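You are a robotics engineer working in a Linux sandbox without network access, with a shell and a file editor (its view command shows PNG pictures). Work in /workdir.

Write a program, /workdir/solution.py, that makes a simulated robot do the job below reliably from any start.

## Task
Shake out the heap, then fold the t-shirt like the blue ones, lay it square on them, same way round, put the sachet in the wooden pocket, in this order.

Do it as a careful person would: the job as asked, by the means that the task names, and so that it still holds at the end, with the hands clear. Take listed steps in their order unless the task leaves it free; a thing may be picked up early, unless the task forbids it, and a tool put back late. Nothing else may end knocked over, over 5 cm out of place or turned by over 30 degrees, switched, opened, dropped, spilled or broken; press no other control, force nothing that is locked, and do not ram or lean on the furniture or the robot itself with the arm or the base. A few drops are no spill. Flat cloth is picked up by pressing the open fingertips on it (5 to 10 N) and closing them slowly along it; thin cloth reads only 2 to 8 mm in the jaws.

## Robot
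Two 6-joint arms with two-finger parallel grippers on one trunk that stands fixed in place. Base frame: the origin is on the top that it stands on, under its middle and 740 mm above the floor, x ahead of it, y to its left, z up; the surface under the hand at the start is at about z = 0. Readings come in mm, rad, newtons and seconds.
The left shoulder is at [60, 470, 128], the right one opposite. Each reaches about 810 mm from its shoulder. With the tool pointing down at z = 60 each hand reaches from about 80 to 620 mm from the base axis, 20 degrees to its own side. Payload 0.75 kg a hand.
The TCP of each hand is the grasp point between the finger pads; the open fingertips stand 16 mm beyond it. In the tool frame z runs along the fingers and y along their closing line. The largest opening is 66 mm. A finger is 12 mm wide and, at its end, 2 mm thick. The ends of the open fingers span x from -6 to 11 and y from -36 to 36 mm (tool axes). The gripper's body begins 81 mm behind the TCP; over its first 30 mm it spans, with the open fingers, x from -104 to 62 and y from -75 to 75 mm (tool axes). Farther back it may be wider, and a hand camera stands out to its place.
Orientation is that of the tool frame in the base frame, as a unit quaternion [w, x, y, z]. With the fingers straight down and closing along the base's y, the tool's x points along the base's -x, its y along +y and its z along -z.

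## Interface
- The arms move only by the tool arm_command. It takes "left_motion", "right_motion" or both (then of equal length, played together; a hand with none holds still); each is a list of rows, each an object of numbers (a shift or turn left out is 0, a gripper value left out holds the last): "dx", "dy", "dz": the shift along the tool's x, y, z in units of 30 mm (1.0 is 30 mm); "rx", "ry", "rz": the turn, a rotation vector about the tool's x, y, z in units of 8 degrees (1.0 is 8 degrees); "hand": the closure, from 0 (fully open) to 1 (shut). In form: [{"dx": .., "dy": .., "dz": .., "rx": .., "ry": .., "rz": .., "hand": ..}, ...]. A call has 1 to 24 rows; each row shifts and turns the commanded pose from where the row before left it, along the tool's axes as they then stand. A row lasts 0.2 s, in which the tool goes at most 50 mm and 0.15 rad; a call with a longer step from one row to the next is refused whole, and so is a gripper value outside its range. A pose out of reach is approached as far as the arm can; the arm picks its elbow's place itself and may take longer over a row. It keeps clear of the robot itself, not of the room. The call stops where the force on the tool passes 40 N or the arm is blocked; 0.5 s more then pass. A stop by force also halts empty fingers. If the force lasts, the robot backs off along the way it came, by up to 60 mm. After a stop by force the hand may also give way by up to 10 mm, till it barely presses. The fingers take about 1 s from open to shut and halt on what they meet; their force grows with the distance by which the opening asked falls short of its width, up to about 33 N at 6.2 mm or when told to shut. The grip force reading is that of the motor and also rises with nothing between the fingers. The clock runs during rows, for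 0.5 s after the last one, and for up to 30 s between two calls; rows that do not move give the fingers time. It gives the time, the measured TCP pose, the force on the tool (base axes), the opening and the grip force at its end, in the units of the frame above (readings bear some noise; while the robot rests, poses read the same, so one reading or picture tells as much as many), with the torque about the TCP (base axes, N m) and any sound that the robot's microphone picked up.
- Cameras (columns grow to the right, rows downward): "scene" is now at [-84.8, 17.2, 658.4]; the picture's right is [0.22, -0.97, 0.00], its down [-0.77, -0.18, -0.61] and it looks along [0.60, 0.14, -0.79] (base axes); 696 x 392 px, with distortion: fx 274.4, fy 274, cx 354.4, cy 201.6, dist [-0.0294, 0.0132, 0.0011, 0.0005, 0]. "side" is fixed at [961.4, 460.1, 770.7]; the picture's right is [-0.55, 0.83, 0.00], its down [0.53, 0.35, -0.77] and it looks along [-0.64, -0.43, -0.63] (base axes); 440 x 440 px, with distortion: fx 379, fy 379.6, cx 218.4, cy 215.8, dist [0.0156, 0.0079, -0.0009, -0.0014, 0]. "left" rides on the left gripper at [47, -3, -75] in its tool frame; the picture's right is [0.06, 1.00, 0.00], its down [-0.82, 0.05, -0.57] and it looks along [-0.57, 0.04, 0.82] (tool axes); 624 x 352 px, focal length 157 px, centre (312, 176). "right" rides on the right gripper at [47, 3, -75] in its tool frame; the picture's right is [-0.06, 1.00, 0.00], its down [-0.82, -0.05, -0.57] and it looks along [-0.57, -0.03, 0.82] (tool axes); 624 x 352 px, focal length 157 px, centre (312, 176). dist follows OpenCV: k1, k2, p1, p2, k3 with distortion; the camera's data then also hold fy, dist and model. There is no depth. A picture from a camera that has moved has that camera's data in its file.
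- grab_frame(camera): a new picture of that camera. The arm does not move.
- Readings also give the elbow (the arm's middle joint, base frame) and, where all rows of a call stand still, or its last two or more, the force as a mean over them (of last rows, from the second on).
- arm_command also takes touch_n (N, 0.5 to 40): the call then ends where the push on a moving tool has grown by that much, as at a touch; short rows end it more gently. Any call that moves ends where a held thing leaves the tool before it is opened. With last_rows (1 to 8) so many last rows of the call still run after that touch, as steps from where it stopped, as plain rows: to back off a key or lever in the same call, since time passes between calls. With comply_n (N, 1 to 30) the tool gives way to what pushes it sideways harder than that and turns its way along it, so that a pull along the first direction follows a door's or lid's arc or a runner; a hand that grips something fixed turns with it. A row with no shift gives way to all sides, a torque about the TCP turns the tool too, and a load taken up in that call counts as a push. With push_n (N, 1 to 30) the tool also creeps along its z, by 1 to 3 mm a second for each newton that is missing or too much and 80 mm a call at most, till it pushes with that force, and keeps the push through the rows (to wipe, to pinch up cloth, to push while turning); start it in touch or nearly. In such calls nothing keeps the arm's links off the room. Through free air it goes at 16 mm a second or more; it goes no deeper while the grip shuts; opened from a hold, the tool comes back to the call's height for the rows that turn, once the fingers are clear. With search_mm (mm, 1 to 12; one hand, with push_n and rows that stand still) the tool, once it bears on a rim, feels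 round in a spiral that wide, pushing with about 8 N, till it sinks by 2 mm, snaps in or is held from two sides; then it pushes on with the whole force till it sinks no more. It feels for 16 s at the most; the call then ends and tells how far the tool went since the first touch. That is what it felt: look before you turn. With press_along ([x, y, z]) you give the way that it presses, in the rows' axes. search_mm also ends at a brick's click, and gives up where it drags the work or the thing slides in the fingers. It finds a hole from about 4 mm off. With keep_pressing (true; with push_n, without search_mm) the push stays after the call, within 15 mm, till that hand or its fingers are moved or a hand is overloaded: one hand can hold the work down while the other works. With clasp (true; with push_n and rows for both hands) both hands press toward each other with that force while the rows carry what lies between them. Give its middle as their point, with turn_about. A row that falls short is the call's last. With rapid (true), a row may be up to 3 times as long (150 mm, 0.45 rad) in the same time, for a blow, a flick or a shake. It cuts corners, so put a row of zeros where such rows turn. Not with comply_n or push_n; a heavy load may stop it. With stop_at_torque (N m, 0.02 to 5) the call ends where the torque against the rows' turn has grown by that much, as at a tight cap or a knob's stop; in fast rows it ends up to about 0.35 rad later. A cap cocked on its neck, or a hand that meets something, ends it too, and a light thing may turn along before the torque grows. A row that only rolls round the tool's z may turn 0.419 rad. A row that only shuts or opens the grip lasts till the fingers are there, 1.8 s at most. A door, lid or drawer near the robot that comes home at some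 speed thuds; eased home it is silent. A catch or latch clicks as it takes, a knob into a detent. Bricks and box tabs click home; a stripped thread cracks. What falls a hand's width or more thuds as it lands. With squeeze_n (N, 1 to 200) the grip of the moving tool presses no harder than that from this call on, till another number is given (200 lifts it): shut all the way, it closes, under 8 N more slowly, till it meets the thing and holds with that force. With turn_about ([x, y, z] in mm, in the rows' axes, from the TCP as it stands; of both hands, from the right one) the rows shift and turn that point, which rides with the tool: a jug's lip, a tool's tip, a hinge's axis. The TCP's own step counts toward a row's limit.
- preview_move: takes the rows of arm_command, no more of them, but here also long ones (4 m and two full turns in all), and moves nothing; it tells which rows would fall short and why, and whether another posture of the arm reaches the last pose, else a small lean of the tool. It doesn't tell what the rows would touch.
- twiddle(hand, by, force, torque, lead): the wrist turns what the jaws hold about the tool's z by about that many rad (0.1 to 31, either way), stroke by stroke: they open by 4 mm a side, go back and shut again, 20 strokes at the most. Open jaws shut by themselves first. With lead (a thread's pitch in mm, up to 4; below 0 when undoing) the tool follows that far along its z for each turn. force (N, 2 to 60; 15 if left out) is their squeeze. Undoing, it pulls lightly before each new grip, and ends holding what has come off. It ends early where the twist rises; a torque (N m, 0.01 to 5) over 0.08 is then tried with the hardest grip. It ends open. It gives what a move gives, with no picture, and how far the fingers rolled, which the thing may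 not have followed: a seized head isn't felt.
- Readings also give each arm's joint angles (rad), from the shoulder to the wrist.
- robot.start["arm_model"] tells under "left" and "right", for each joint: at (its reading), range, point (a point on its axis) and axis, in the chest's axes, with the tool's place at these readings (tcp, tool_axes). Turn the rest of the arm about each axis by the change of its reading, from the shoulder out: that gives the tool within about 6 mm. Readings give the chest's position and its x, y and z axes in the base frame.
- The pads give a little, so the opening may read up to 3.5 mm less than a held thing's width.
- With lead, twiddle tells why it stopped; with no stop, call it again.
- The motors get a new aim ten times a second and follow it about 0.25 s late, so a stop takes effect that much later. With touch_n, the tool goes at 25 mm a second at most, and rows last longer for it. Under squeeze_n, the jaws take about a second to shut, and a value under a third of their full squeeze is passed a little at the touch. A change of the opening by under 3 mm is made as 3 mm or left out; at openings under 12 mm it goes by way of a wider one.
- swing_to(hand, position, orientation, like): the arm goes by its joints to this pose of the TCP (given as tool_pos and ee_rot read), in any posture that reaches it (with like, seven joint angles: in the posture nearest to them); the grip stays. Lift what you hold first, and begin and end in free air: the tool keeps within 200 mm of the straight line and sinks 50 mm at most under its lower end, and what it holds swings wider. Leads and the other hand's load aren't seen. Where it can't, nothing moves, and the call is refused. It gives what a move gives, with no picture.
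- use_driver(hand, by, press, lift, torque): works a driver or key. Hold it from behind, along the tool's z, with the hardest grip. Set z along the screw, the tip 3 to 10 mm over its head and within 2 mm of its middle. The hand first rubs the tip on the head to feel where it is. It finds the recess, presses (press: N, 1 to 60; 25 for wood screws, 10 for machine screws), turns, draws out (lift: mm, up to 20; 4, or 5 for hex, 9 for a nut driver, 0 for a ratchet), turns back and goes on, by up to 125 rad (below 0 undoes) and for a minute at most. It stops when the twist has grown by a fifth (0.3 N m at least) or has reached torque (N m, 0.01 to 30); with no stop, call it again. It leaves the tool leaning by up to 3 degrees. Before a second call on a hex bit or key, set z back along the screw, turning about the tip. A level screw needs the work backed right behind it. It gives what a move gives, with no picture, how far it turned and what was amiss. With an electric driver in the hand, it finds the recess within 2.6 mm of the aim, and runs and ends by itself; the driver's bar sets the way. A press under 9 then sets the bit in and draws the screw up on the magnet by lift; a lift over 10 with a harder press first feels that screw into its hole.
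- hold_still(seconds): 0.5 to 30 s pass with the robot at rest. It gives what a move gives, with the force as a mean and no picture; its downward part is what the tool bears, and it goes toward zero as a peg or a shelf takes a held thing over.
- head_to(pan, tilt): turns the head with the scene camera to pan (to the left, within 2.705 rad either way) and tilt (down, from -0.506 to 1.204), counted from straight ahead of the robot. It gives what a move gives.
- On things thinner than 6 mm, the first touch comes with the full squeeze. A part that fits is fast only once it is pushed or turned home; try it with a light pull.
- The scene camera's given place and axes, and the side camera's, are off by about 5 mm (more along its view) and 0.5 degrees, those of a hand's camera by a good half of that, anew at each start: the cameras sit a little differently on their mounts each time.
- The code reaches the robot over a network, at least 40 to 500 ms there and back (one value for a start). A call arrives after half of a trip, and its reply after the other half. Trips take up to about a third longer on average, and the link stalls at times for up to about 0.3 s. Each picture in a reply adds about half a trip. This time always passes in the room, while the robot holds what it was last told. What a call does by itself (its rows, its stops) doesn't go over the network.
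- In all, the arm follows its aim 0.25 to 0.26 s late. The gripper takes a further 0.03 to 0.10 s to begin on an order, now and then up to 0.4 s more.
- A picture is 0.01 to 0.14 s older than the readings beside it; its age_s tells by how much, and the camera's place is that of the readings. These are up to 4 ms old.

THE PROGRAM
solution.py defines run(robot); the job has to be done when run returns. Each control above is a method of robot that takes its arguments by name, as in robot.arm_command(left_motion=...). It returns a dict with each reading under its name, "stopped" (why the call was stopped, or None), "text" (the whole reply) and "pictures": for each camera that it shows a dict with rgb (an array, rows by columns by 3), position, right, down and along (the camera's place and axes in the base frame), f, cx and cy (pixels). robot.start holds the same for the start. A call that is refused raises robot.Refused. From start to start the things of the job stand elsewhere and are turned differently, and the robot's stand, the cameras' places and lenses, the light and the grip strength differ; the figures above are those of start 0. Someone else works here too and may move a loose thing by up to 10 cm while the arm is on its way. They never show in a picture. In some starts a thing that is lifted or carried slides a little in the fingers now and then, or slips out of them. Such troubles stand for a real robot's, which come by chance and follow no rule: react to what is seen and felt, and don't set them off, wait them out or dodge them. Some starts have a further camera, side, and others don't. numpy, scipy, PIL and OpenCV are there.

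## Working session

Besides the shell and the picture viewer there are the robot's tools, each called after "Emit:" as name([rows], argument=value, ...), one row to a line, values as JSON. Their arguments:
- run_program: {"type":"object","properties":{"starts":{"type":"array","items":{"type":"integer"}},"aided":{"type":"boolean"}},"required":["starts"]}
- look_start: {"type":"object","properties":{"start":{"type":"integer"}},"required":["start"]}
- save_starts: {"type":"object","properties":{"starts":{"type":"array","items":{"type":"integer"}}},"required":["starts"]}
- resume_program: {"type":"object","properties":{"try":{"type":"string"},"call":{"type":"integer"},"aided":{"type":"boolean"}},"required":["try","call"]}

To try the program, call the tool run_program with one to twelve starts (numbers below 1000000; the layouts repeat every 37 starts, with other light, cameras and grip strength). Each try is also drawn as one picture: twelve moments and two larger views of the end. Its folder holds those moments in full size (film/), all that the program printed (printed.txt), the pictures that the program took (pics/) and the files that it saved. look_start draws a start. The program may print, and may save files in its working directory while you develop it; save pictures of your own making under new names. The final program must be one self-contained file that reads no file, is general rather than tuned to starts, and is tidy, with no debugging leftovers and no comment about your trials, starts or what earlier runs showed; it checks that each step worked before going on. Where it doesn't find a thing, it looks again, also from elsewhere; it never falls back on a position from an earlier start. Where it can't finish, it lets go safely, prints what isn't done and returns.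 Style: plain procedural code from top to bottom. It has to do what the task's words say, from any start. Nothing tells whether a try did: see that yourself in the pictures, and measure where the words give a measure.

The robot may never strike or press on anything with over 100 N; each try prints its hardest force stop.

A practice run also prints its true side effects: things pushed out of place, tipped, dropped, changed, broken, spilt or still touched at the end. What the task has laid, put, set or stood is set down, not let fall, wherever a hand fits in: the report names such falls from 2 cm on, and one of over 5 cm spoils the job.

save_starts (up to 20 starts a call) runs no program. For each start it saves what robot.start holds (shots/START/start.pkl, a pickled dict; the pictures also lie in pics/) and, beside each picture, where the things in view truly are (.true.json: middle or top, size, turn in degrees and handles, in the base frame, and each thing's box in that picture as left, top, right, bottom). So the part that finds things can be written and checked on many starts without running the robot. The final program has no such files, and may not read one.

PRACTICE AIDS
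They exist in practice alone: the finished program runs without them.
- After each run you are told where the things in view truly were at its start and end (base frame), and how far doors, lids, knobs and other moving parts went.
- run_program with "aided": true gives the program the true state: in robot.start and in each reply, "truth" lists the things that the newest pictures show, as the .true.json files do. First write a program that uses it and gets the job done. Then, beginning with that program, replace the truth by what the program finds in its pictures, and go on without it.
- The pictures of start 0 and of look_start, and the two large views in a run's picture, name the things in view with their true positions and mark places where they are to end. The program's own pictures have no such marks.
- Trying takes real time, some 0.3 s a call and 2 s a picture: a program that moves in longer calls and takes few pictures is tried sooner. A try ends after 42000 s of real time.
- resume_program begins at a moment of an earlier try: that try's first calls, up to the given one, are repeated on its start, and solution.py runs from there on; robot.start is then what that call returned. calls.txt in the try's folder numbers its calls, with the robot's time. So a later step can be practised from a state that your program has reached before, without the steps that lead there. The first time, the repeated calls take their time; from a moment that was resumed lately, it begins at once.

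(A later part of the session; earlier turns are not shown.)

View /workdir/view/m.png

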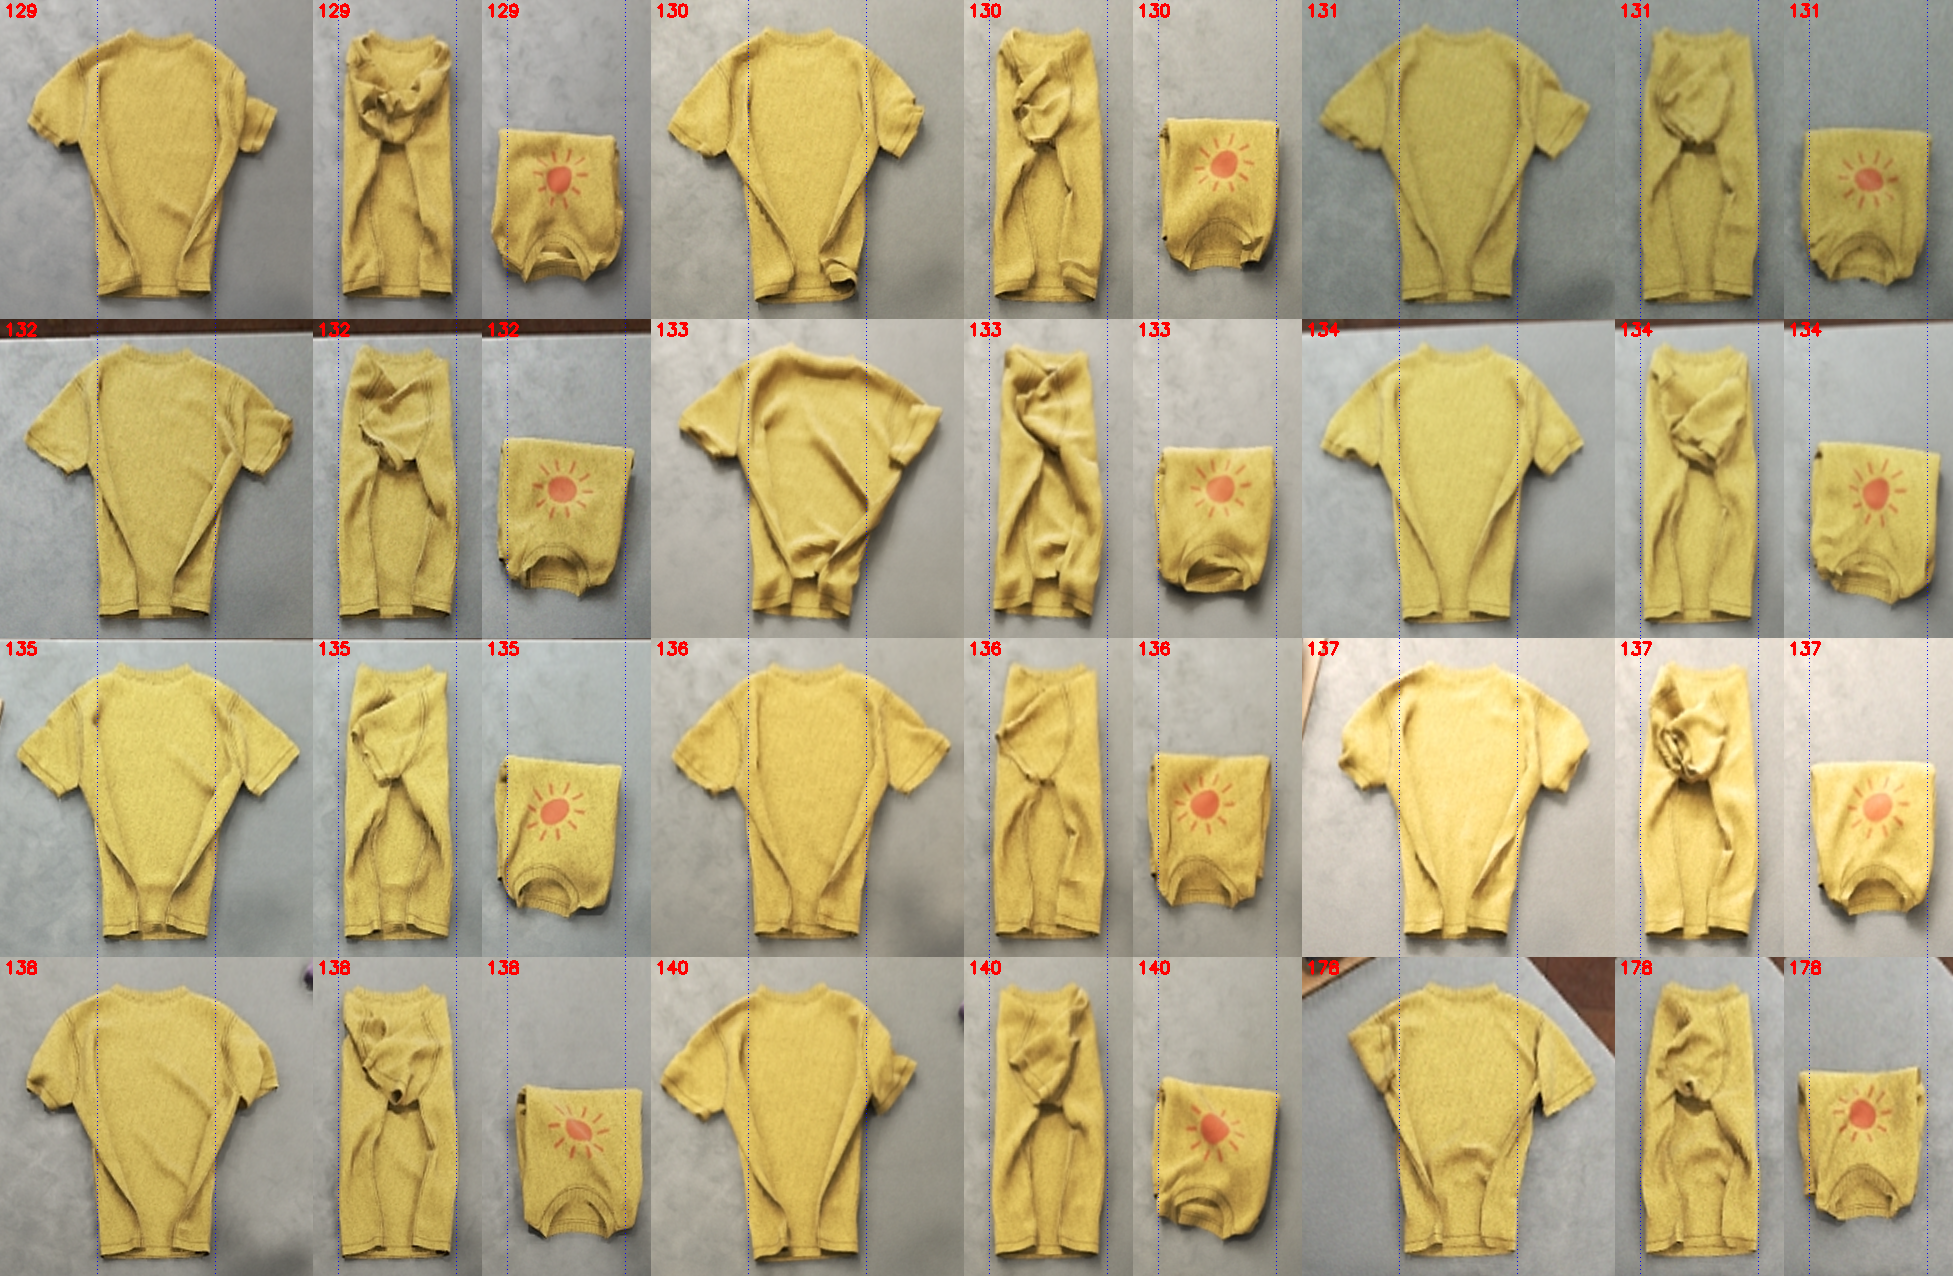

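```bash
cd /workdir; ls; wc -l src/*.py; cat build.sh; cat src/a_head.py
```

```text
__pycache__
build.sh
dev
pics
runs
shots
solution.py
src
src_020
src_021
src_023
src_025
src_027
src_032
src_C
start0
view
  355 src/a_head.py
  442 src/b_vision.py
  760 src/c_steps.py
   14 src/x_exp.py
   29 src/x_short.py
   58 src/z_dev.py
    3 src/z_var.py
 1661 total
#!/bin/bash
# build.sh dev|final [extra files]
cd /workdir/src
if [ "$1" = final ]; then cat a_head.py b_vision.py c_steps.py | grep -v '  #dev$' > /workdir/solution.py
else shift; cat a_head.py b_vision.py c_steps.py z_dev.py z_var.py "$@" > /workdir/solution.py; fi
python3 -m py_compile /workdir/solution.py && wc -l /workdir/solution.py && date
"""Shake out a t-shirt, fold it, lay it on its pile and put the sachet in the wooden pocket.

Both hands spread the heap, take the shirt by its hem, shake it and lay it out front down. They fold in its sides and
carry the shoulders over the hem. Only one arm reaches the pile, so the board under it is slid nearer while both hands
lift the folded shirt onto the pile, and is then slid back. The sachet comes last.

Lengths are in mm and headings in degrees. A frame is (x, y, heading) on the table; in it, u runs along the heading
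and v to its left. A hand's place is that of its fingertips. A step that fails raises RuntimeError with the reason.
"""
import re
from contextlib import suppress

import cv2
import numpy as np
from numpy.linalg import norm
from scipy import ndimage, optimize
from scipy.spatial.transform import Rotation

HANDS = ('left', 'right')
SIDE = {'left': 1, 'right': -1}
SHOULDER = {'left': np.array([60., 470., 128.]), 'right': np.array([60., -470., 128.])}
UPPER_ARM, FOREARM, WRIST_TO_TIP, TCP_TO_TIP = 305.9, 300., 216., 16.
FULL_OPENING = 66.
FAST = 95.                                  # mm a row, in free air
SHORTFALL = r'(left|right) hand out of reach.*?\(row (\d+).*?short by ([\d.]+) mm and ([\d.]+) rad'

SHIRT_WIDTH = 316.
PILE = np.array([229., 189.])
PILE_TOP = 50.
BOARD = np.array([340., 230.])
BOARD_TOP, POCKET_FLOOR = 6., 8.
BOARD_MIDDLE, PILE_MIDDLE = 129., 177.      # how far these lie beyond the middle of the pocket

HEM_GRIP = 17., 21., 72.                    # grips on corners: how far in from the end and the side, and how slanting
SHOULDER_GRIP = 31., 19., 40.
FOLD_BITE, FOLD_SPAN = 31., 60.             # grips on the last fold: how far in from it, and how far off the middle
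FOLD_TILTS = 14, 38                         # the hands lean apart there to clear each other
WAIST_LINE, CUFF_LINE = 84., 71.            # how far off the middle the sides are folded
PAST_HEM = 20.                              # how far the shoulders are carried past the hem, to give the pile's length
PEEL_HEIGHT = 110.                          # how high they are carried
STRETCH = 6.                                # how far each hand draws outward to keep the cloth between them taut
CUFF = np.array([290., 232.])               # where a cuff is on the flat shirt, from the middle of the hem

CELL = 2.                                   # the grid on which the table is seen from above
ORIGIN = np.array([-100., -700.])
GRID = np.stack(np.meshgrid(np.arange(-100, 880, CELL), np.arange(-700, 700, CELL)), -1)

S = {}                                      # the robot, its newest readings, its orders and what it has learnt


# Geometry

def vec(*values):
    return np.array(values, float)


def unit(v):
    return v / max(norm(v), 1e-9)


def perp(v):
    return vec(-v[1], v[0])


def along(degrees):
    return vec(np.cos(np.radians(degrees)), np.sin(np.radians(degrees)))


def heading(v):
    return float(np.degrees(np.arctan2(v[1], v[0])))


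def on_level(xy, z):
    xy = np.asarray(xy, float)[..., :2]
    return np.concatenate([xy, np.full(xy.shape[:-1] + (1,), float(z))], -1)


def place(points, frame):
    """Points given in a frame, on the table."""
    points = np.asarray(points, float)
    return frame[:2] + points[..., :1] * along(frame[2]) + points[..., 1:2] * perp(along(frame[2]))


def to_frame(points, frame):
    return (points[..., :2] - frame[:2]) @ np.column_stack([along(frame[2]), perp(along(frame[2]))])


def spot(frame, hand, u, v):
    """The point u along a frame and v out to this hand's side of it."""
    return place((u, v * SIDE[hand]), frame)


def outward(frame, hand):
    return perp(along(frame[2])) * SIDE[hand]


def rotation(vector):
    return Rotation.from_rotvec(vector).as_matrix()


def turn_from(a, b):
    return Rotation.from_matrix(a.T @ b).as_rotvec()


def blend(a, b, share):
    return a @ rotation(share * turn_from(a, b))


def tipped(R, toward, degrees):
    """The orientation R with its fingers swung toward a heading."""
    return rotation(on_level(perp(along(toward)), 0) * -np.radians(degrees)) @ R


def facing(head, tilt=0.):
    """A hand whose fingers close across that heading and lean that far toward it."""
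    return tipped(np.column_stack([on_level(-along(head), 0), on_level(perp(along(head)), 0), (0, 0, -1)]), head, tilt)


# What the arms reach

def bearing(hand, p):
    return heading(p[:2] - SHOULDER[hand][:2])


def distance(hand, p):
    return norm(p[..., :2] - SHOULDER[hand][:2], axis=-1)


def joints(hand, p, R):
    """The joint angles with the elbow up, or None if the arm is too short."""
    wrist = p - WRIST_TO_TIP * R[:, 2] - SHOULDER[hand]
    bend = (wrist @ wrist - UPPER_ARM ** 2 - FOREARM ** 2) / (2 * UPPER_ARM * FOREARM)
    if abs(bend) > 1:
        return None
    pan, elbow = np.arctan2(wrist[1], wrist[0]), np.arccos(bend)
    lean = np.arctan2(norm(wrist[:2]), wrist[2]) - np.arctan2(FOREARM * np.sin(elbow), UPPER_ARM + FOREARM * bend)
    M = (rotation((0, 0, pan)) @ rotation((0, lean + elbow, 0))).T @ R
    return vec(pan, lean - 0.197, elbow + 0.197, np.arctan2(M[1, 2], M[0, 2]), np.arccos(np.clip(M[2, 2], -1, 1)),
               np.arctan2(M[2, 1], -M[2, 0]))


def reaches(hand, p, R):
    q = joints(hand, p, R)
    return q is not None and (q[1:] > (-1.7, 0.72, -2.8, 0.15, -2.95)).all() \
        and (q[1:] < (1.17, 2.9, 2.8, 2.12, 2.95)).all()


def leaning(hand, points, head, wish=0, pitch=(0, 0), most=56):
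    """A hand with that heading, tilted as nearly as wished as lets it reach all the points."""
    for tilt in sorted(range(0, most + 1, 2), key=lambda tilt: max(tilt - wish, 3 * (wish - tilt))):
        R = tipped(facing(head, tilt), *pitch)
        if all(reaches(hand, p, R) for p in points):
            break
    else: log('   no reach', hand, np.round(points))  #dev
    return R


def laying(hand, frame, yaw, tilt, pitch):
    """A hand that holds a near corner of cloth which lies along the frame."""
    return tipped(facing(frame[2] - (90 + yaw) * SIDE[hand], tilt), frame[2] - yaw * SIDE[hand], pitch)


def point(xy, z, R, closed=None, pace=None):
    """A waypoint; without a closure the fingers stay as they are."""
    return on_level(xy, z), R, closed, pace


def way(hand, xy, z, R, closed=None, pace=None):
    """A waypoint, tilted away from the shoulder or even drawn toward it if the arm needs that."""
    outwards = bearing(hand, xy)
    poses = ((on_level(xy[:2] - nearer * along(outwards), z), tipped(R, outwards, tilt))
             for nearer in range(0, 60, 6) for tilt in range(0, 80, 2))
    return *next((pose for pose in poses if reaches(hand, *pose)), (on_level(xy, z), R)), closed, pace


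def aloft(hand, xy, z, tilt):
    """A waypoint with the hand pointing away from its shoulder."""
    return point(xy, z, leaning(hand, [on_level(xy, z)], bearing(hand, xy), tilt, most=88))


def raised(hand, z, pace=None):
    p, R = S['aim'][hand]
    return way(hand, p, max(p[2], z), R, None, pace)


def parked(hand, x=200, y=420):
    return point((x, y * SIDE[hand]), 265, facing(-25 * SIDE[hand], 20), None, FAST)


# Moving

def measured(hand):
    w, x, y, z = S['reading'][hand + '_ee_rot']
    R = Rotation.from_quat([x, y, z, w]).as_matrix()
    return S['reading'][hand + '_tool_pos'] + TCP_TO_TIP * R[:, 2], R


def aim(hand):
    return S['aim'][hand][0]


def lag(hand):
    """Where the soft arm has got to, less where it was sent."""
    return measured(hand)[0] - aim(hand)


def force(hand):
    return vec(*S['reading'][hand + '_force'])


def opening(hand):
    return S['reading'][hand + '_gripper_width']


def holds(hand):
    return S['closed'][hand] == 1 and opening(hand) > 0.35


def closure(mm):
    return float(np.clip(1 - mm / FULL_OPENING, 0, 1))


def rows_for(hand, path):
    """The rows that lead a hand through a list of (place, orientation, closure), and whether they are rapid."""
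    rows, rapid = [], False
    for p, R, closed in path:
        p0, R0 = S['aim'][hand]
        shift, turn = R0.T @ (p - p0 - TCP_TO_TIP * (R - R0)[:, 2]), turn_from(R0, R)
        rapid = rapid or norm(shift) > 49.5 or norm(turn) > 0.148
        values = *shift / 30, *np.degrees(turn) / 8, closed
        rows.append(dict(zip(('dx', 'dy', 'dz', 'rx', 'ry', 'rz', 'hand'), map(float, values))))
        S['aim'][hand], S['closed'][hand] = (p, R), closed
    return rows, rapid


def play(paths, **options):
    """Play the hands' paths together; gives the reason if they were cut short. A row may fall a little short."""
    count, done = max(map(len, paths.values())), 0
    paths = {hand: (path + path[-1:] * count)[:count] for hand, path in paths.items()}
    while done < count:
        call = dict(options)
        for hand, path in paths.items():
            call[hand + '_motion'], rapid = rows_for(hand, path[done:done + 24])
            if rapid:
                call['rapid'] = True
            if S['told'][hand] != S['squeeze']:
                call['squeeze_n'] = S['told'][hand] = S['squeeze']
        S['reading'] = S['robot'].arm_command(**call)
        stopped, text = S['reading']['stopped'], S['reading']['text']
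        if not stopped and 'out of reach' not in text:
            done += 24
            continue
        log('   STOPPED', S['reading']['time_s'], stopped, [l for l in text.splitlines() if 'out of reach' in l])  #dev
        S['aim'].update({hand: measured(hand) for hand in paths})
        S['adrift'].update(paths)
        short = {hand: vec(*map(float, figures)) for hand, *figures in re.findall(SHORTFALL, text)}
        if stopped or not short:
            return stopped or 'a place is out of reach'
        done += int(min(row for row, _, _ in short.values()))
        for hand, path in paths.items():
            (p, R, _), (q, Q), (_, mm, angle) = path[done - 1], measured(hand), short.get(hand, (0, 0, 0))
            S['aim'][hand] = p + mm * unit(q - p), R @ rotation(angle * unit(turn_from(R, Q)))
        if any(mm > 15 or angle > 0.15 for _, mm, angle in short.values()):
            return 'a place is out of reach'
    return None


def wrist_turn(hand, a, b):
    """The turn from waypoint a to b, the long way round where the short one passes the wrist's stop."""
    turn, qa, qb = turn_from(a[1], b[1]), joints(hand, *a[:2]), joints(hand, *b[:2])
    if qa is not None and qb is not None and abs(turn[2]) > 1 and abs(qb[5] - qa[5] - turn[2]) > 4:
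        return turn * (1 - 2 * np.pi / norm(turn))
    return turn


def route(ways, pace=45., spin=0.14):
    """Cut equally long lists of waypoints into rows, so that the hands pass them together."""
    now = {hand: (*S['aim'][hand], S['closed'][hand]) for hand in ways}
    paths = {hand: [] for hand in ways}
    for leg in zip(*ways.values()):
        step = min(goal[3] or pace for goal in leg)
        goals = {hand: (p, R, now[hand][2] if closed is None else closed) for hand, (p, R, closed, _) in zip(ways, leg)}
        [log('   unreachable?', h, np.round(g[0]), joints(h, *g[:2])) for h, g in goals.items() if not reaches(h, *g[:2])]  #dev
        turns = {hand: wrist_turn(hand, now[hand], goals[hand]) for hand in ways}
        count = int(np.ceil(max(1, *(norm(goals[hand][0] - now[hand][0]) / step for hand in ways),
                                *(norm(turn) / spin / max(1, step / 50) for turn in turns.values()))))
        for hand, (p, _, closed) in goals.items():
            p0, R0, _ = now[hand]
            paths[hand] += [(p0 + (p - p0) * k, R0 @ rotation(turns[hand] * k), closed)
                            for k in np.arange(1, count + 1) / count]
        now = goals
    return paths


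def insist(trouble):
    if trouble:
        raise RuntimeError(trouble)


def go(ways, pace=45., spin=0.14):
    insist(play(route(ways, pace, spin)))


def carry(ways, pace=45.):
    """Move hands that hold something, and check that they still do."""
    go(ways, pace)
    insist(not all(map(holds, ways)) and 'a hand lost what it held')


def set_fingers(hands, closed, rows=1):
    play({hand: [(*S['aim'][hand], k) for k in np.linspace(S['closed'][hand], closed, rows + 1)[1:]] for hand in hands})


def park(hands, *where):
    """Take open hands up and out of the picture."""
    for _ in range(3):
        if not play(route({hand: [raised(hand, 150, FAST), parked(hand, *where)] for hand in hands})):
            return


def reset_aims():
    """Rows count from the last order, which a stop leaves uncertain; a swing of the parked hand makes it known."""
    robot = S['robot']
    for hand in [hand for hand in S['adrift'] if aim(hand)[2] > 200]:
        p, R = parked(hand)[:2]
        with suppress(robot.Refused):
            S['reading'] = robot.swing_to(hand=hand, position=(p - TCP_TO_TIP * R[:, 2]).tolist(),
                                          orientation=np.roll(Rotation.from_matrix(R).as_quat(), 1).tolist(),
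                                          like=list(map(float, robot.start[hand + '_joint angles'])))
            S['aim'][hand] = measured(hand) if S['reading']['stopped'] else (p, R)
            log('   reset', hand, np.round(lag(hand)), S['reading'][hand + '_joint angles'])  #dev
        S['adrift'].remove(hand)


def let_go(hands, width=24, sweep=None):
    """Open the fingers, draw them out of the cloth by sweep, and park."""
    first, ways = {}, {}
    for hand in hands:
        p, R = S['aim'][hand]
        first[hand] = [(p, R, closure(max(14, opening(hand) + 8) if sweep else width))]
        q = p[:2] + (sweep[hand] if sweep else 0)
        ways[hand] = [way(hand, q, p[2] + 8, R, closure(width), 14), way(hand, q, p[2] + 45, R, None, 30),
                      way(hand, q - 25 * along(bearing(hand, q)), max(125, p[2] + 60), R, None, FAST), parked(hand)]
    if play({hand: first[hand] + rest for hand, rest in route(ways).items()}):
        park(hands)


def shake(times):
    paths = {}
    for hand in HANDS:
        p, R = S['aim'][hand]
        paths[hand] = ([(p - (0, 0, 80), R, 1.)] * 2 + [(p, R, 1.)] * 2) * times
    insist(play(paths))
```

```bash
cd /workdir; cat src/b_vision.py
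```

```text
# Pictures, seen from above

def picture(camera):
    return S['robot'].grab_frame(camera=camera)['pictures'][camera]


def project(cam, points):
    d = points - cam['position']
    depth = d @ cam['along']
    x, y = d @ cam['right'] / depth, d @ cam['down'] / depth
    k1, k2, p1, p2, k3 = cam.get('dist', [0] * 5)
    r2 = x * x + y * y
    gain = 1 + r2 * (k1 + r2 * (k2 + r2 * k3))
    u = cam['cx'] + cam['f'] * (x * gain + 2 * p1 * x * y + p2 * (r2 + 2 * x * x))
    v = cam['cy'] + cam.get('fy', cam['f']) * (y * gain + p1 * (r2 + 2 * y * y) + 2 * p2 * x * y)
    return np.where((depth > 0.3 * norm(d, axis=-1))[..., None], np.stack([u, v], -1), -9).astype(np.float32)


def plan_view(cam, z):
    rgb = cv2.GaussianBlur(cam['rgb'].astype(np.float32), (0, 0), 0.6)
    return cv2.remap(rgb, project(cam, on_level(GRID, z)), None, cv2.INTER_LINEAR)


def table_grey(cam):
    """The colour that this picture gives the grey table: the commonest one that is neither yellow nor in glare."""
    if 'grey' not in cam:
        rgb = plan_view(cam, 0)[(np.abs(GRID[..., 0] - 300) < 220) & (np.abs(GRID[..., 1]) < 520)]
        low, high = rgb.min(1), rgb.max(1)
        rgb = rgb[(low > 45) & (high < np.minimum(1.75 * low, 246)) & (rgb[:, 1] < 1.3 * rgb[:, 2])]
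        cam['grey'] = vec(150, 150, 145)
        if len(rgb) > 200:
            tint = rgb / rgb[:, 1:2]
            odd = norm(tint - np.median(tint, 0), axis=1)
            rgb = rgb[odd <= np.percentile(odd, 70)]
            cam['grey'] = np.median(rgb[rgb[:, 1] >= np.percentile(rgb[:, 1], 35)], 0)
    return cam['grey']


def sort_colours(cam, rgb):
    level = np.log(rgb / table_grey(cam) + 0.02)
    rg, gb, light = level[..., 0] - level[..., 1], level[..., 1] - level[..., 2], np.exp(level.max(-1))
    return {'yellow': (light > 0.16) & (gb > 0.24) & (gb > 2.15 * rg),
            'red': (light > 0.16) & (rg > 0.42) & (gb < 1.2 * rg),
            'purple': (light > 0.16) & (rg > 0.05) & (gb < -0.07) & (rg - gb > 0.17),
            'wood': (light > 0.3) & (rg > 0.07) & (gb > 0.08) & (gb <= 2.15 * rg),
            'blue': (light > 0.3) & (rg < -0.075) & (rg + gb < -0.17),
            'grey': (light > 0.33) & (np.abs(rg + 0.01) < 0.1) & (np.abs(gb) < 0.17),
            'seen': ~grown(light <= 0.03, 4)}


def colours(cam, z):
    """A mask on the grid for each colour, for things at the height z."""
    return sort_colours(cam, plan_view(cam, z))


def hand_picture(hand):
    """A picture from a hand's camera, with its own fingers blacked out and the yellow deepened where glare pales it."""
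    cam = picture(hand)
    rgb = np.maximum(cam['rgb'], 1).astype(np.float32)
    rgb[..., 2] *= np.where(rgb[..., 1] > 247, rgb[..., 2] / 255, 1)
    row, column = np.indices(rgb.shape[:2])
    between = np.abs(column - cam['cx']) < 0.77 * opening(hand) - 9 + 0.25 * (row - 143)
    cam['rgb'] = rgb * ((row < 134) | (between & (row < 260)))[..., None]
    return cam


# Masks on the grid

def cells(points):
    return (points[..., :2] - ORIGIN) / CELL


def sample(image, points):
    c = cells(points)
    return ndimage.map_coordinates(image.astype(np.float32), [c[..., 1], c[..., 0]], order=1)


def disc(mm):
    return cv2.getStructuringElement(cv2.MORPH_ELLIPSE, (2 * round(mm / CELL) + 1,) * 2)


def grown(mask, mm):
    return cv2.dilate(mask.astype(np.uint8), disc(mm)) > 0


def bridged(mask, mm):
    return cv2.morphologyEx(mask.astype(np.uint8), cv2.MORPH_CLOSE, disc(mm)) > 0


def solid_part(mask, mm):
    return cv2.morphologyEx(mask.astype(np.uint8), cv2.MORPH_OPEN, disc(mm)) > 0


def around(xy, mm):
    return norm(GRID - xy[:2], axis=-1) < mm


def clearance(mask):
    """The distance from the mask, below zero inside it."""
    outside, inside = ndimage.distance_transform_edt(~mask), ndimage.distance_transform_edt(mask)
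    return (outside - inside + np.where(mask, 0.5, -0.5)) * CELL


def blob(mask, least_area, bridge=3):
    """The largest patch of the mask, or None if it is too small."""
    labels, count = ndimage.label(solid_part(bridged(mask, bridge), 4))
    sizes = np.bincount(labels.ravel())[1:]
    if count == 0 or sizes.max() * CELL ** 2 < least_area:
        return None
    return ndimage.binary_fill_holes(labels == 1 + sizes.argmax())


def outline(mask, step=3.):
    """Evenly spaced points round the mask, anticlockwise."""
    contour = max(cv2.findContours(mask.astype(np.uint8), cv2.RETR_EXTERNAL, cv2.CHAIN_APPROX_NONE)[0], key=len)
    ring = contour[:, 0] * CELL + ORIGIN
    if cv2.contourArea(ring.astype(np.float32), True) < 0:
        ring = ring[::-1]
    ring = ndimage.gaussian_filter1d(ring, 1.2, axis=0, mode='wrap')
    ring = np.vstack([ring, ring[:1]])
    walked = np.r_[0, np.cumsum(norm(np.diff(ring, axis=0), axis=1))]
    return np.column_stack([np.interp(np.arange(0, walked[-1], step), walked, ring[:, k]) for k in (0, 1)])


def free_edge(mask, hidden, gap=7):
    """The points of an outline that do not border on what may hide more of the thing."""
    edge = outline(mask)
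    return edge[sample(grown(hidden, gap), edge) < 0.5]


# Finding the table, the board, the pile and the sachet

def prism(corners, bottom, top):
    return np.array([(u, s * v, z) for u, v in corners for s in (-1, 1) for z in (bottom, top)], float)


def fit_solid(cam, edge, z, solid, guesses, spread=3.):
    """The frame in which a convex solid, as the camera draws it on level z, has that edge; and the error."""
    eye = cam['position']

    def misfit(frame):
        drawn = eye[:2] + (place(solid, frame) - eye[:2]) * (z - eye[2]) / (solid[:, 2:] - eye[2])
        hull = drawn[cv2.convexHull(drawn.astype(np.float32), returnPoints=False)[:, 0]]
        sides = np.roll(hull, -1, 0) - hull
        normals = np.c_[sides[:, 1], -sides[:, 0]] / norm(sides, axis=1)[:, None]
        return (edge @ normals.T - (hull * normals).sum(1)).max(1)

    fits = [optimize.least_squares(misfit, guess, loss='cauchy', f_scale=spread, max_nfev=30) for guess in guesses]
    best = min(fits, key=lambda fit: fit.cost)
    return best.x, np.median(np.abs(best.fun))


def find_table(cam):
    c = colours(cam, 0)
    arms = (GRID[..., 0] < 240) & (np.abs(GRID[..., 1]) > 380)
    top = bridged((c['grey'] | c['yellow']) & ~arms, 4)
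    main = blob(solid_part(top, 20), 100000)
    if main is None:
        return None
    pile = blob(c['blue'] & grown(main, 260), 15000)
    if pile is not None:
        main |= grown(pile, 110) & solid_part(top, 10) & (GRID[..., 0] < GRID[main][:, 0].max())
    hull = cv2.convexHull(cells(GRID[main]).round().astype(np.int32))
    return cv2.fillConvexPoly(np.zeros(main.shape, np.uint8), hull, 1) > 0


def find_board(cam, near=None, top='blue'):
    """The board's frame: the middle of its pocket and the heading from there to the pile, whose top has that colour."""
    c = colours(cam, 4)
    wood = c['wood'] & c['seen'] & grown(S['table'], 6)
    if near is None:
        pile = blob(c[top] & grown(S['table'], 60), 15000)
        wood = None if pile is None else blob(wood & around(GRID[pile].mean(0), 300), 3500, 5)
        if wood is None:
            return None
        pocket = GRID[np.unravel_index(clearance(wood).argmin(), wood.shape)]
        near = vec(*pocket, heading(GRID[pile].mean(0) - pocket))
    else:
        wood = blob(wood & around(place((70, 0), near), 290), 3000, 5)
        if wood is None:
            return None
    edge = free_edge(wood, solid_part(c['blue'] | c['yellow'] | c['purple'], 5) | ~c['seen'])
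    edge = edge[sample(grown(solid_part(c['grey'], 3), 10), edge) > 0.5]
    if len(edge) < 40:
        return None
    solid = prism([(BOARD_MIDDLE + s * BOARD[0] / 2, BOARD[1] / 2) for s in (-1, 1)], 0, BOARD_TOP)
    board, error = fit_solid(cam, edge, 4, solid, [near + (0, 0, turn) for turn in (-15, 0, 15)], 2.)
    return board if error < 3 and abs(board[2] - near[2]) < 40 else None


def match_board(cam, near, side):
    """The frame close to near in which the board's edges, at the pocket and on one side, part wood from table."""
    rgb = cv2.GaussianBlur(cam['rgb'].astype(np.float32), (0, 0), 1.)
    warmth = np.log((rgb[..., 0] + 6) / (rgb[..., 2] + 6))
    seen = cv2.erode((cam['rgb'].max(-1) > 0).astype(np.uint8), np.ones((7, 7)))
    end = [(BOARD_MIDDLE - BOARD[0] / 2, s * v, -1, 0) for s in (-1, 1) for v in range(72, 112, 4)]
    flank = [(u, side * BOARD[1] / 2, 0, side) for u in range(-36, 64, 5)]
    marks, normals = np.hsplit(np.array(end + flank, float), 2)
    level = np.where(((to_frame(cam['position'], near) - marks) * normals).sum(1) > 0, 1., BOARD_TOP)
    shifts = np.stack(np.meshgrid(*[np.arange(-30, 31, 1.5)] * 2), -1).reshape(-1, 2)
    best = (-np.inf,)
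    for turn in np.arange(-7.5, 8, 1.5):
        step, visible = 0, 1
        for depth in (-4.5, -1.5, 1.5, 4.5):
            points = shifts[:, None] + place(marks + depth * normals, near + (0, 0, turn))
            pixels = project(cam, np.dstack([points, np.broadcast_to(level, points.shape[:2])]))
            step = step - np.sign(depth) * cv2.remap(warmth, pixels, None, cv2.INTER_LINEAR) / 2
            visible = visible * cv2.remap(seen, pixels, None, cv2.INTER_NEAREST)
        votes = np.tanh(step / 0.35) * visible
        score = votes.sum(1) - 0.002 * (shifts ** 2).sum(1) - 0.02 * turn ** 2
        i = score.argmax()
        if score[i] > best[0]:
            best = score[i], near + (*shifts[i], turn), min(votes[i, :len(end)].sum(), votes[i, len(end):].sum())
    return best[1] if best[2] > 3.5 else None


def find_pile(cam, board):
    """The pile's frame: its middle and the heading from its collars to its far end."""
    usual = vec(*place((PILE_MIDDLE, -2), board), board[2])
    c = colours(cam, 42)
    blue = blob(c['blue'] & around(usual, 230), 25000)
    if blue is None:
        return None
    solid = prism([(110, 78), (100, 89), (-88, 90), (-112, 48)], 40, 43)
    pile, error = fit_solid(cam, free_edge(blue, ~c['seen']), 42, solid, [usual])
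    return pile if error < 4 and norm(pile[:2] - usual[:2]) > 20 else usual


def find_sachet(cam, room):
    c = colours(cam, 11)
    patch = blob(c['purple'] & c['seen'] & room, 700, 9)
    edge = [] if patch is None else free_edge(patch, ~c['seen'], 3)
    if len(edge) < 25:
        return None
    guesses = [vec(*GRID[patch].mean(0), turn) for turn in (0, 45, 90, 135)]
    sachet, error = fit_solid(cam, edge, 11, prism([(-31, 20), (31, 20)], 4, 19), guesses)
    return sachet if error < 4 else None


# Finding and measuring the shirt

def find_shirt(cam, z=4):
    c = colours(cam, z)
    yellow = c['yellow'] & grown(S['table'], 10)
    return blob(yellow | (c['red'] & ~c['wood'] & grown(yellow, 8) & S['table']), 8000)


def shows_print(cam, shirt):
    return (solid_part(colours(cam, 6)['red'], 2) & ~grown(~shirt, 8)).sum() * CELL ** 2 > 250


def far_ends(cam, shirt):
    """The two ends of the heap, the left one first; lengths along the line of sight are partly its height."""
    edge = outline(shirt, 4.)
    sight = unit(edge.mean(0) - cam['position'][:2])
    d = edge[:, None] - edge
    length = np.hypot(0.8 * d @ sight, d @ perp(sight)) * (d[..., 1] > 0.7 * np.abs(d[..., 0]))
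    return edge[list(np.unravel_index(length.argmax(), length.shape))]


def corners(edge, arm=11):
    back, ahead = np.roll(edge, arm, 0) - edge, np.roll(edge, -arm, 0) - edge
    angle = np.degrees(np.arctan2(ahead[:, 0] * back[:, 1] - ahead[:, 1] * back[:, 0], (ahead * back).sum(1))) % 360
    return np.flatnonzero((angle == ndimage.minimum_filter1d(angle, arm, mode='wrap')) & (angle < 140))


def new_ends(shirt, held):
    """The point of the outline farthest from where the shirt was last held, and the end opposite it; left one first."""
    edge = outline(shirt, 4.)
    away = norm(edge[:, None] - held, axis=-1)
    tip = away.sum(1).argmax()
    near = edge[away[:, away[tip].argmax()] < away[:, away[tip].argmax()].min() + 45]
    ends = np.array([edge[tip], near[norm(near - edge[tip], axis=1).argmax()]])
    return ends[np.argsort(-ends[:, 1])]


def find_hem(shirt, shunned=()):
    """The misfit and the two corners of what looks most like the hem; the shirt lies left of the way between them."""
    edge = outline(shirt)
    found = [i for i in corners(edge) if all(norm(edge[i] - p) > 90 for p in shunned)]
    best, steps = (np.inf, None), np.arange(5, 45)
    for i in found:
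        for j in found:
            width, count = norm(edge[j] - edge[i]), (j - i) % len(edge)
            if not 215 < width < 350 or 3 * count > 1.45 * width:
                continue
            across = unit(edge[j] - edge[i])
            bow = np.abs((np.roll(edge, -i, 0)[:count] - edge[i]) @ perp(across)).mean()
            lean = sum(np.abs((edge[(k + sign * steps) % len(edge)] - edge[k]) @ across).mean()
                       for k, sign in ((i, -1), (j, 1)))
            misfit = abs(width - SHIRT_WIDTH + 4) / 20 + bow / 5 + lean / 16
            if misfit < best[0]:
                best = misfit, edge[[i, j]]
    return best


def half_outline(shirt, frame, hand):
    """The outline in a frame, with v counted toward this hand's side."""
    return to_frame(outline(shirt, 2.), frame) * (1, SIDE[hand])


def reach_at(edge, u):
    """How far out such an outline goes at u."""
    return edge[np.abs(edge[:, 0] - u) < 5, 1].max(initial=0)


def side_line(edge, first, last):
    """Offset and slope of the outer edge between two values of u."""
    us = np.arange(first, last, 8.)
    vs = np.array([reach_at(edge, u) for u in us])
    return optimize.least_squares(lambda line: line[0] + line[1] * us - vs, [np.median(vs), 0], loss='soft_l1',
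                                  f_scale=2., x_scale=[1, 0.01]).x


def centred(shirt, frame, first, last):
    """The frame moved onto the line midway between the shirt's sides, and the width there."""
    left, right = (side_line(half_outline(shirt, frame, hand), first, last) for hand in HANDS)
    offset, slope = (left - right) / 2
    width = (left + right) @ (1, (first + last) / 2)
    return vec(*place((0, offset), frame), frame[2] + np.degrees(np.arctan(slope))), width


def ends_at(shirt, frame, v, within):
    """Where the shirt begins and ends along the frame, in a band about v."""
    inside = to_frame(GRID[shirt], frame)
    us = inside[np.abs(inside[:, 1] - v) < within, 0]
    insist(len(us) == 0 and 'the t-shirt has left its place')
    return us.min(), us.max()


def flat_frame(shirt, hem):
    """The frame at the middle of the hem if the shirt lies flat and straight before the robot, else None."""
    frame = vec(*hem.mean(0), heading(perp(hem[1] - hem[0])))
    for _ in range(2):
        frame, width = centred(shirt, frame, 25, 215)
    body = [(u, v) for u in range(15, 400, 6) for v in range(-140, 141, 7) if u < 400 - 0.4 * max(abs(v) - 55, 0)]
    covered = sample(shirt, place(body, frame)).mean()
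    log('   frame', np.round(frame, 1), 'width', round(width), 'cover', round(float(covered), 3))  #dev
    in_reach = frame[0] > 70 and abs(frame[2]) < 20 and all(distance(hand, spot(frame, hand, 410, 65)) < 735
                                                            for hand in HANDS)
    log('   reach', [round(distance(hand, spot(frame, hand, 410, 65))) for hand in HANDS])  #dev
    return frame if covered > 0.93 and 285 < width < 335 and in_reach else None


def folded_frame(shirt, near):
    """The frame at the middle of the folded shirt, headed about as near is, and half the shirt's length and width."""
    frame, width = centred(shirt, vec(*GRID[shirt].mean(0), near[2]), -70, 90)
    first, last = ends_at(shirt, frame, 0, 70)
    return vec(*place(((first + last) / 2, 0), frame), frame[2]), vec(last - first, width) / 2


def off_pile(cam, pile):
    """How far the folded shirt lies ahead of and left of the pile; its fold is shorter while the fingers hold it."""
    shirt = find_shirt(cam, PILE_TOP + 12)
    insist(shirt is None and 'the t-shirt has left its place')
    return np.clip(to_frame(folded_frame(shirt, pile)[0], pile) + (8, 0), -45, 45)


def edge_along(c, p, out, span):
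    """How far from p the yellow ends on the line along out, or None."""
    steps = np.arange(-span, span, 1.)
    line = p + steps[:, None] * out
    yellow, seen = (np.mean([sample(c[name], line + k * perp(out)) for k in (-4, 0, 4)], 0)
                    for name in ('yellow', 'seen'))
    score = np.cumsum((yellow - 0.5) * seen)
    i = score.argmax()
    return steps[i] if score[i] > 1.5 and score[i] - score[-1] > 1.5 else None


def doubt(name, p):
    """A hand's camera misses a thing at p. That fails the step, unless a new look has just put it at p once more."""
    seen_twice = any(norm(p[:2] - q) < 12 for q in S['doubts'])
    S['doubts'].append(p[:2])
    insist(not seen_twice and f'the {name} is not where it was seen')


def reliance(cam, surface):
    """The part of a shift on which to rely: a camera low over bulky cloth misjudges how far off its edges are."""
    sight = unit(cam['along'][:2])
    return np.eye(2) - np.outer(sight, sight) * np.clip((74 + 8 * surface - cam['position'][2]) / 35, 0, 1)


def match_shirt(hand, c, shirt, target, tolerance):
    """How far from where it is expected this hand's camera sees the part of the shirt around target."""
    def window(image, middle, size):
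        i, j = cells(middle).round().astype(int)
        return np.pad(image.astype(np.float32), size)[j:j + 2 * size + 1, i:i + 2 * size + 1]

    def squares(size):
        k = (np.arange(-size, size + 1, dtype=np.float32) * CELL) ** 2
        return k[:, None] + k

    size, leeway, expected = 55, 14, target + S['offset'][hand]
    weight = window(c['seen'], expected, size) * np.exp(-squares(size) / 5000)
    yellow = window(c['yellow'], expected, size)
    miss = cv2.matchTemplate(window(shirt, target, size + leeway), weight * (1 - 2 * yellow), cv2.TM_CCORR)
    miss += (weight * yellow).sum()
    row, column = np.unravel_index((miss + 0.12 * squares(leeway)).argmin(), miss.shape)
    log('   match', hand, S['offset'][hand] - vec(column - leeway, row - leeway) * CELL, 'miss', round(float(miss[row, column] / weight.sum()), 3))  #dev
    if miss[row, column] > tolerance * weight.sum():
        doubt('t-shirt', target)
        return vec(0, 0)
    return vec(leeway - column, leeway - row) * CELL


def usual_offset(hands=HANDS):
    """How far these hands have on average found things from where the scene camera puts them."""
    return np.mean([np.mean(S['offsets'][hand] or [vec(0, 0)], 0) for hand in hands], 0)


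# Looking for things

def search(name, find):
    """The scene picture and what find makes of it; the head and the empty arms move until it shows the thing."""
    reset_aims()
    for view, arms in (((0, 1.0), None), ((0.4, 0.9), None), ((-0.4, 0.9), None), ((0, 0.85), (330, 560)),
                       ((0.4, 1.1), None), ((-0.4, 1.1), (260, 300))):
        if arms:
            park(HANDS, *arms)
        if view != S['view']:
            S['view'], S['reading'] = view, S['robot'].head_to(pan=view[0], tilt=view[1])
        cam = picture('scene')
        found = find(cam)
        if found is not None:
            return cam, found
        log('   not found', name, view)  #dev
    raise RuntimeError(f'the {name} is not to be seen')


def look_at_shirt():
    return search('t-shirt', find_shirt)[1]


def look_at_board():
    def find(cam):
        boards = (find_board(cam, near, top) for near, top in ((S['board'], 'blue'), (None, 'blue'), (None, 'yellow')))
        return next((board for board in boards if board is not None), None)

    S['board'] = search('board', find)[1]
    return S['board']
```

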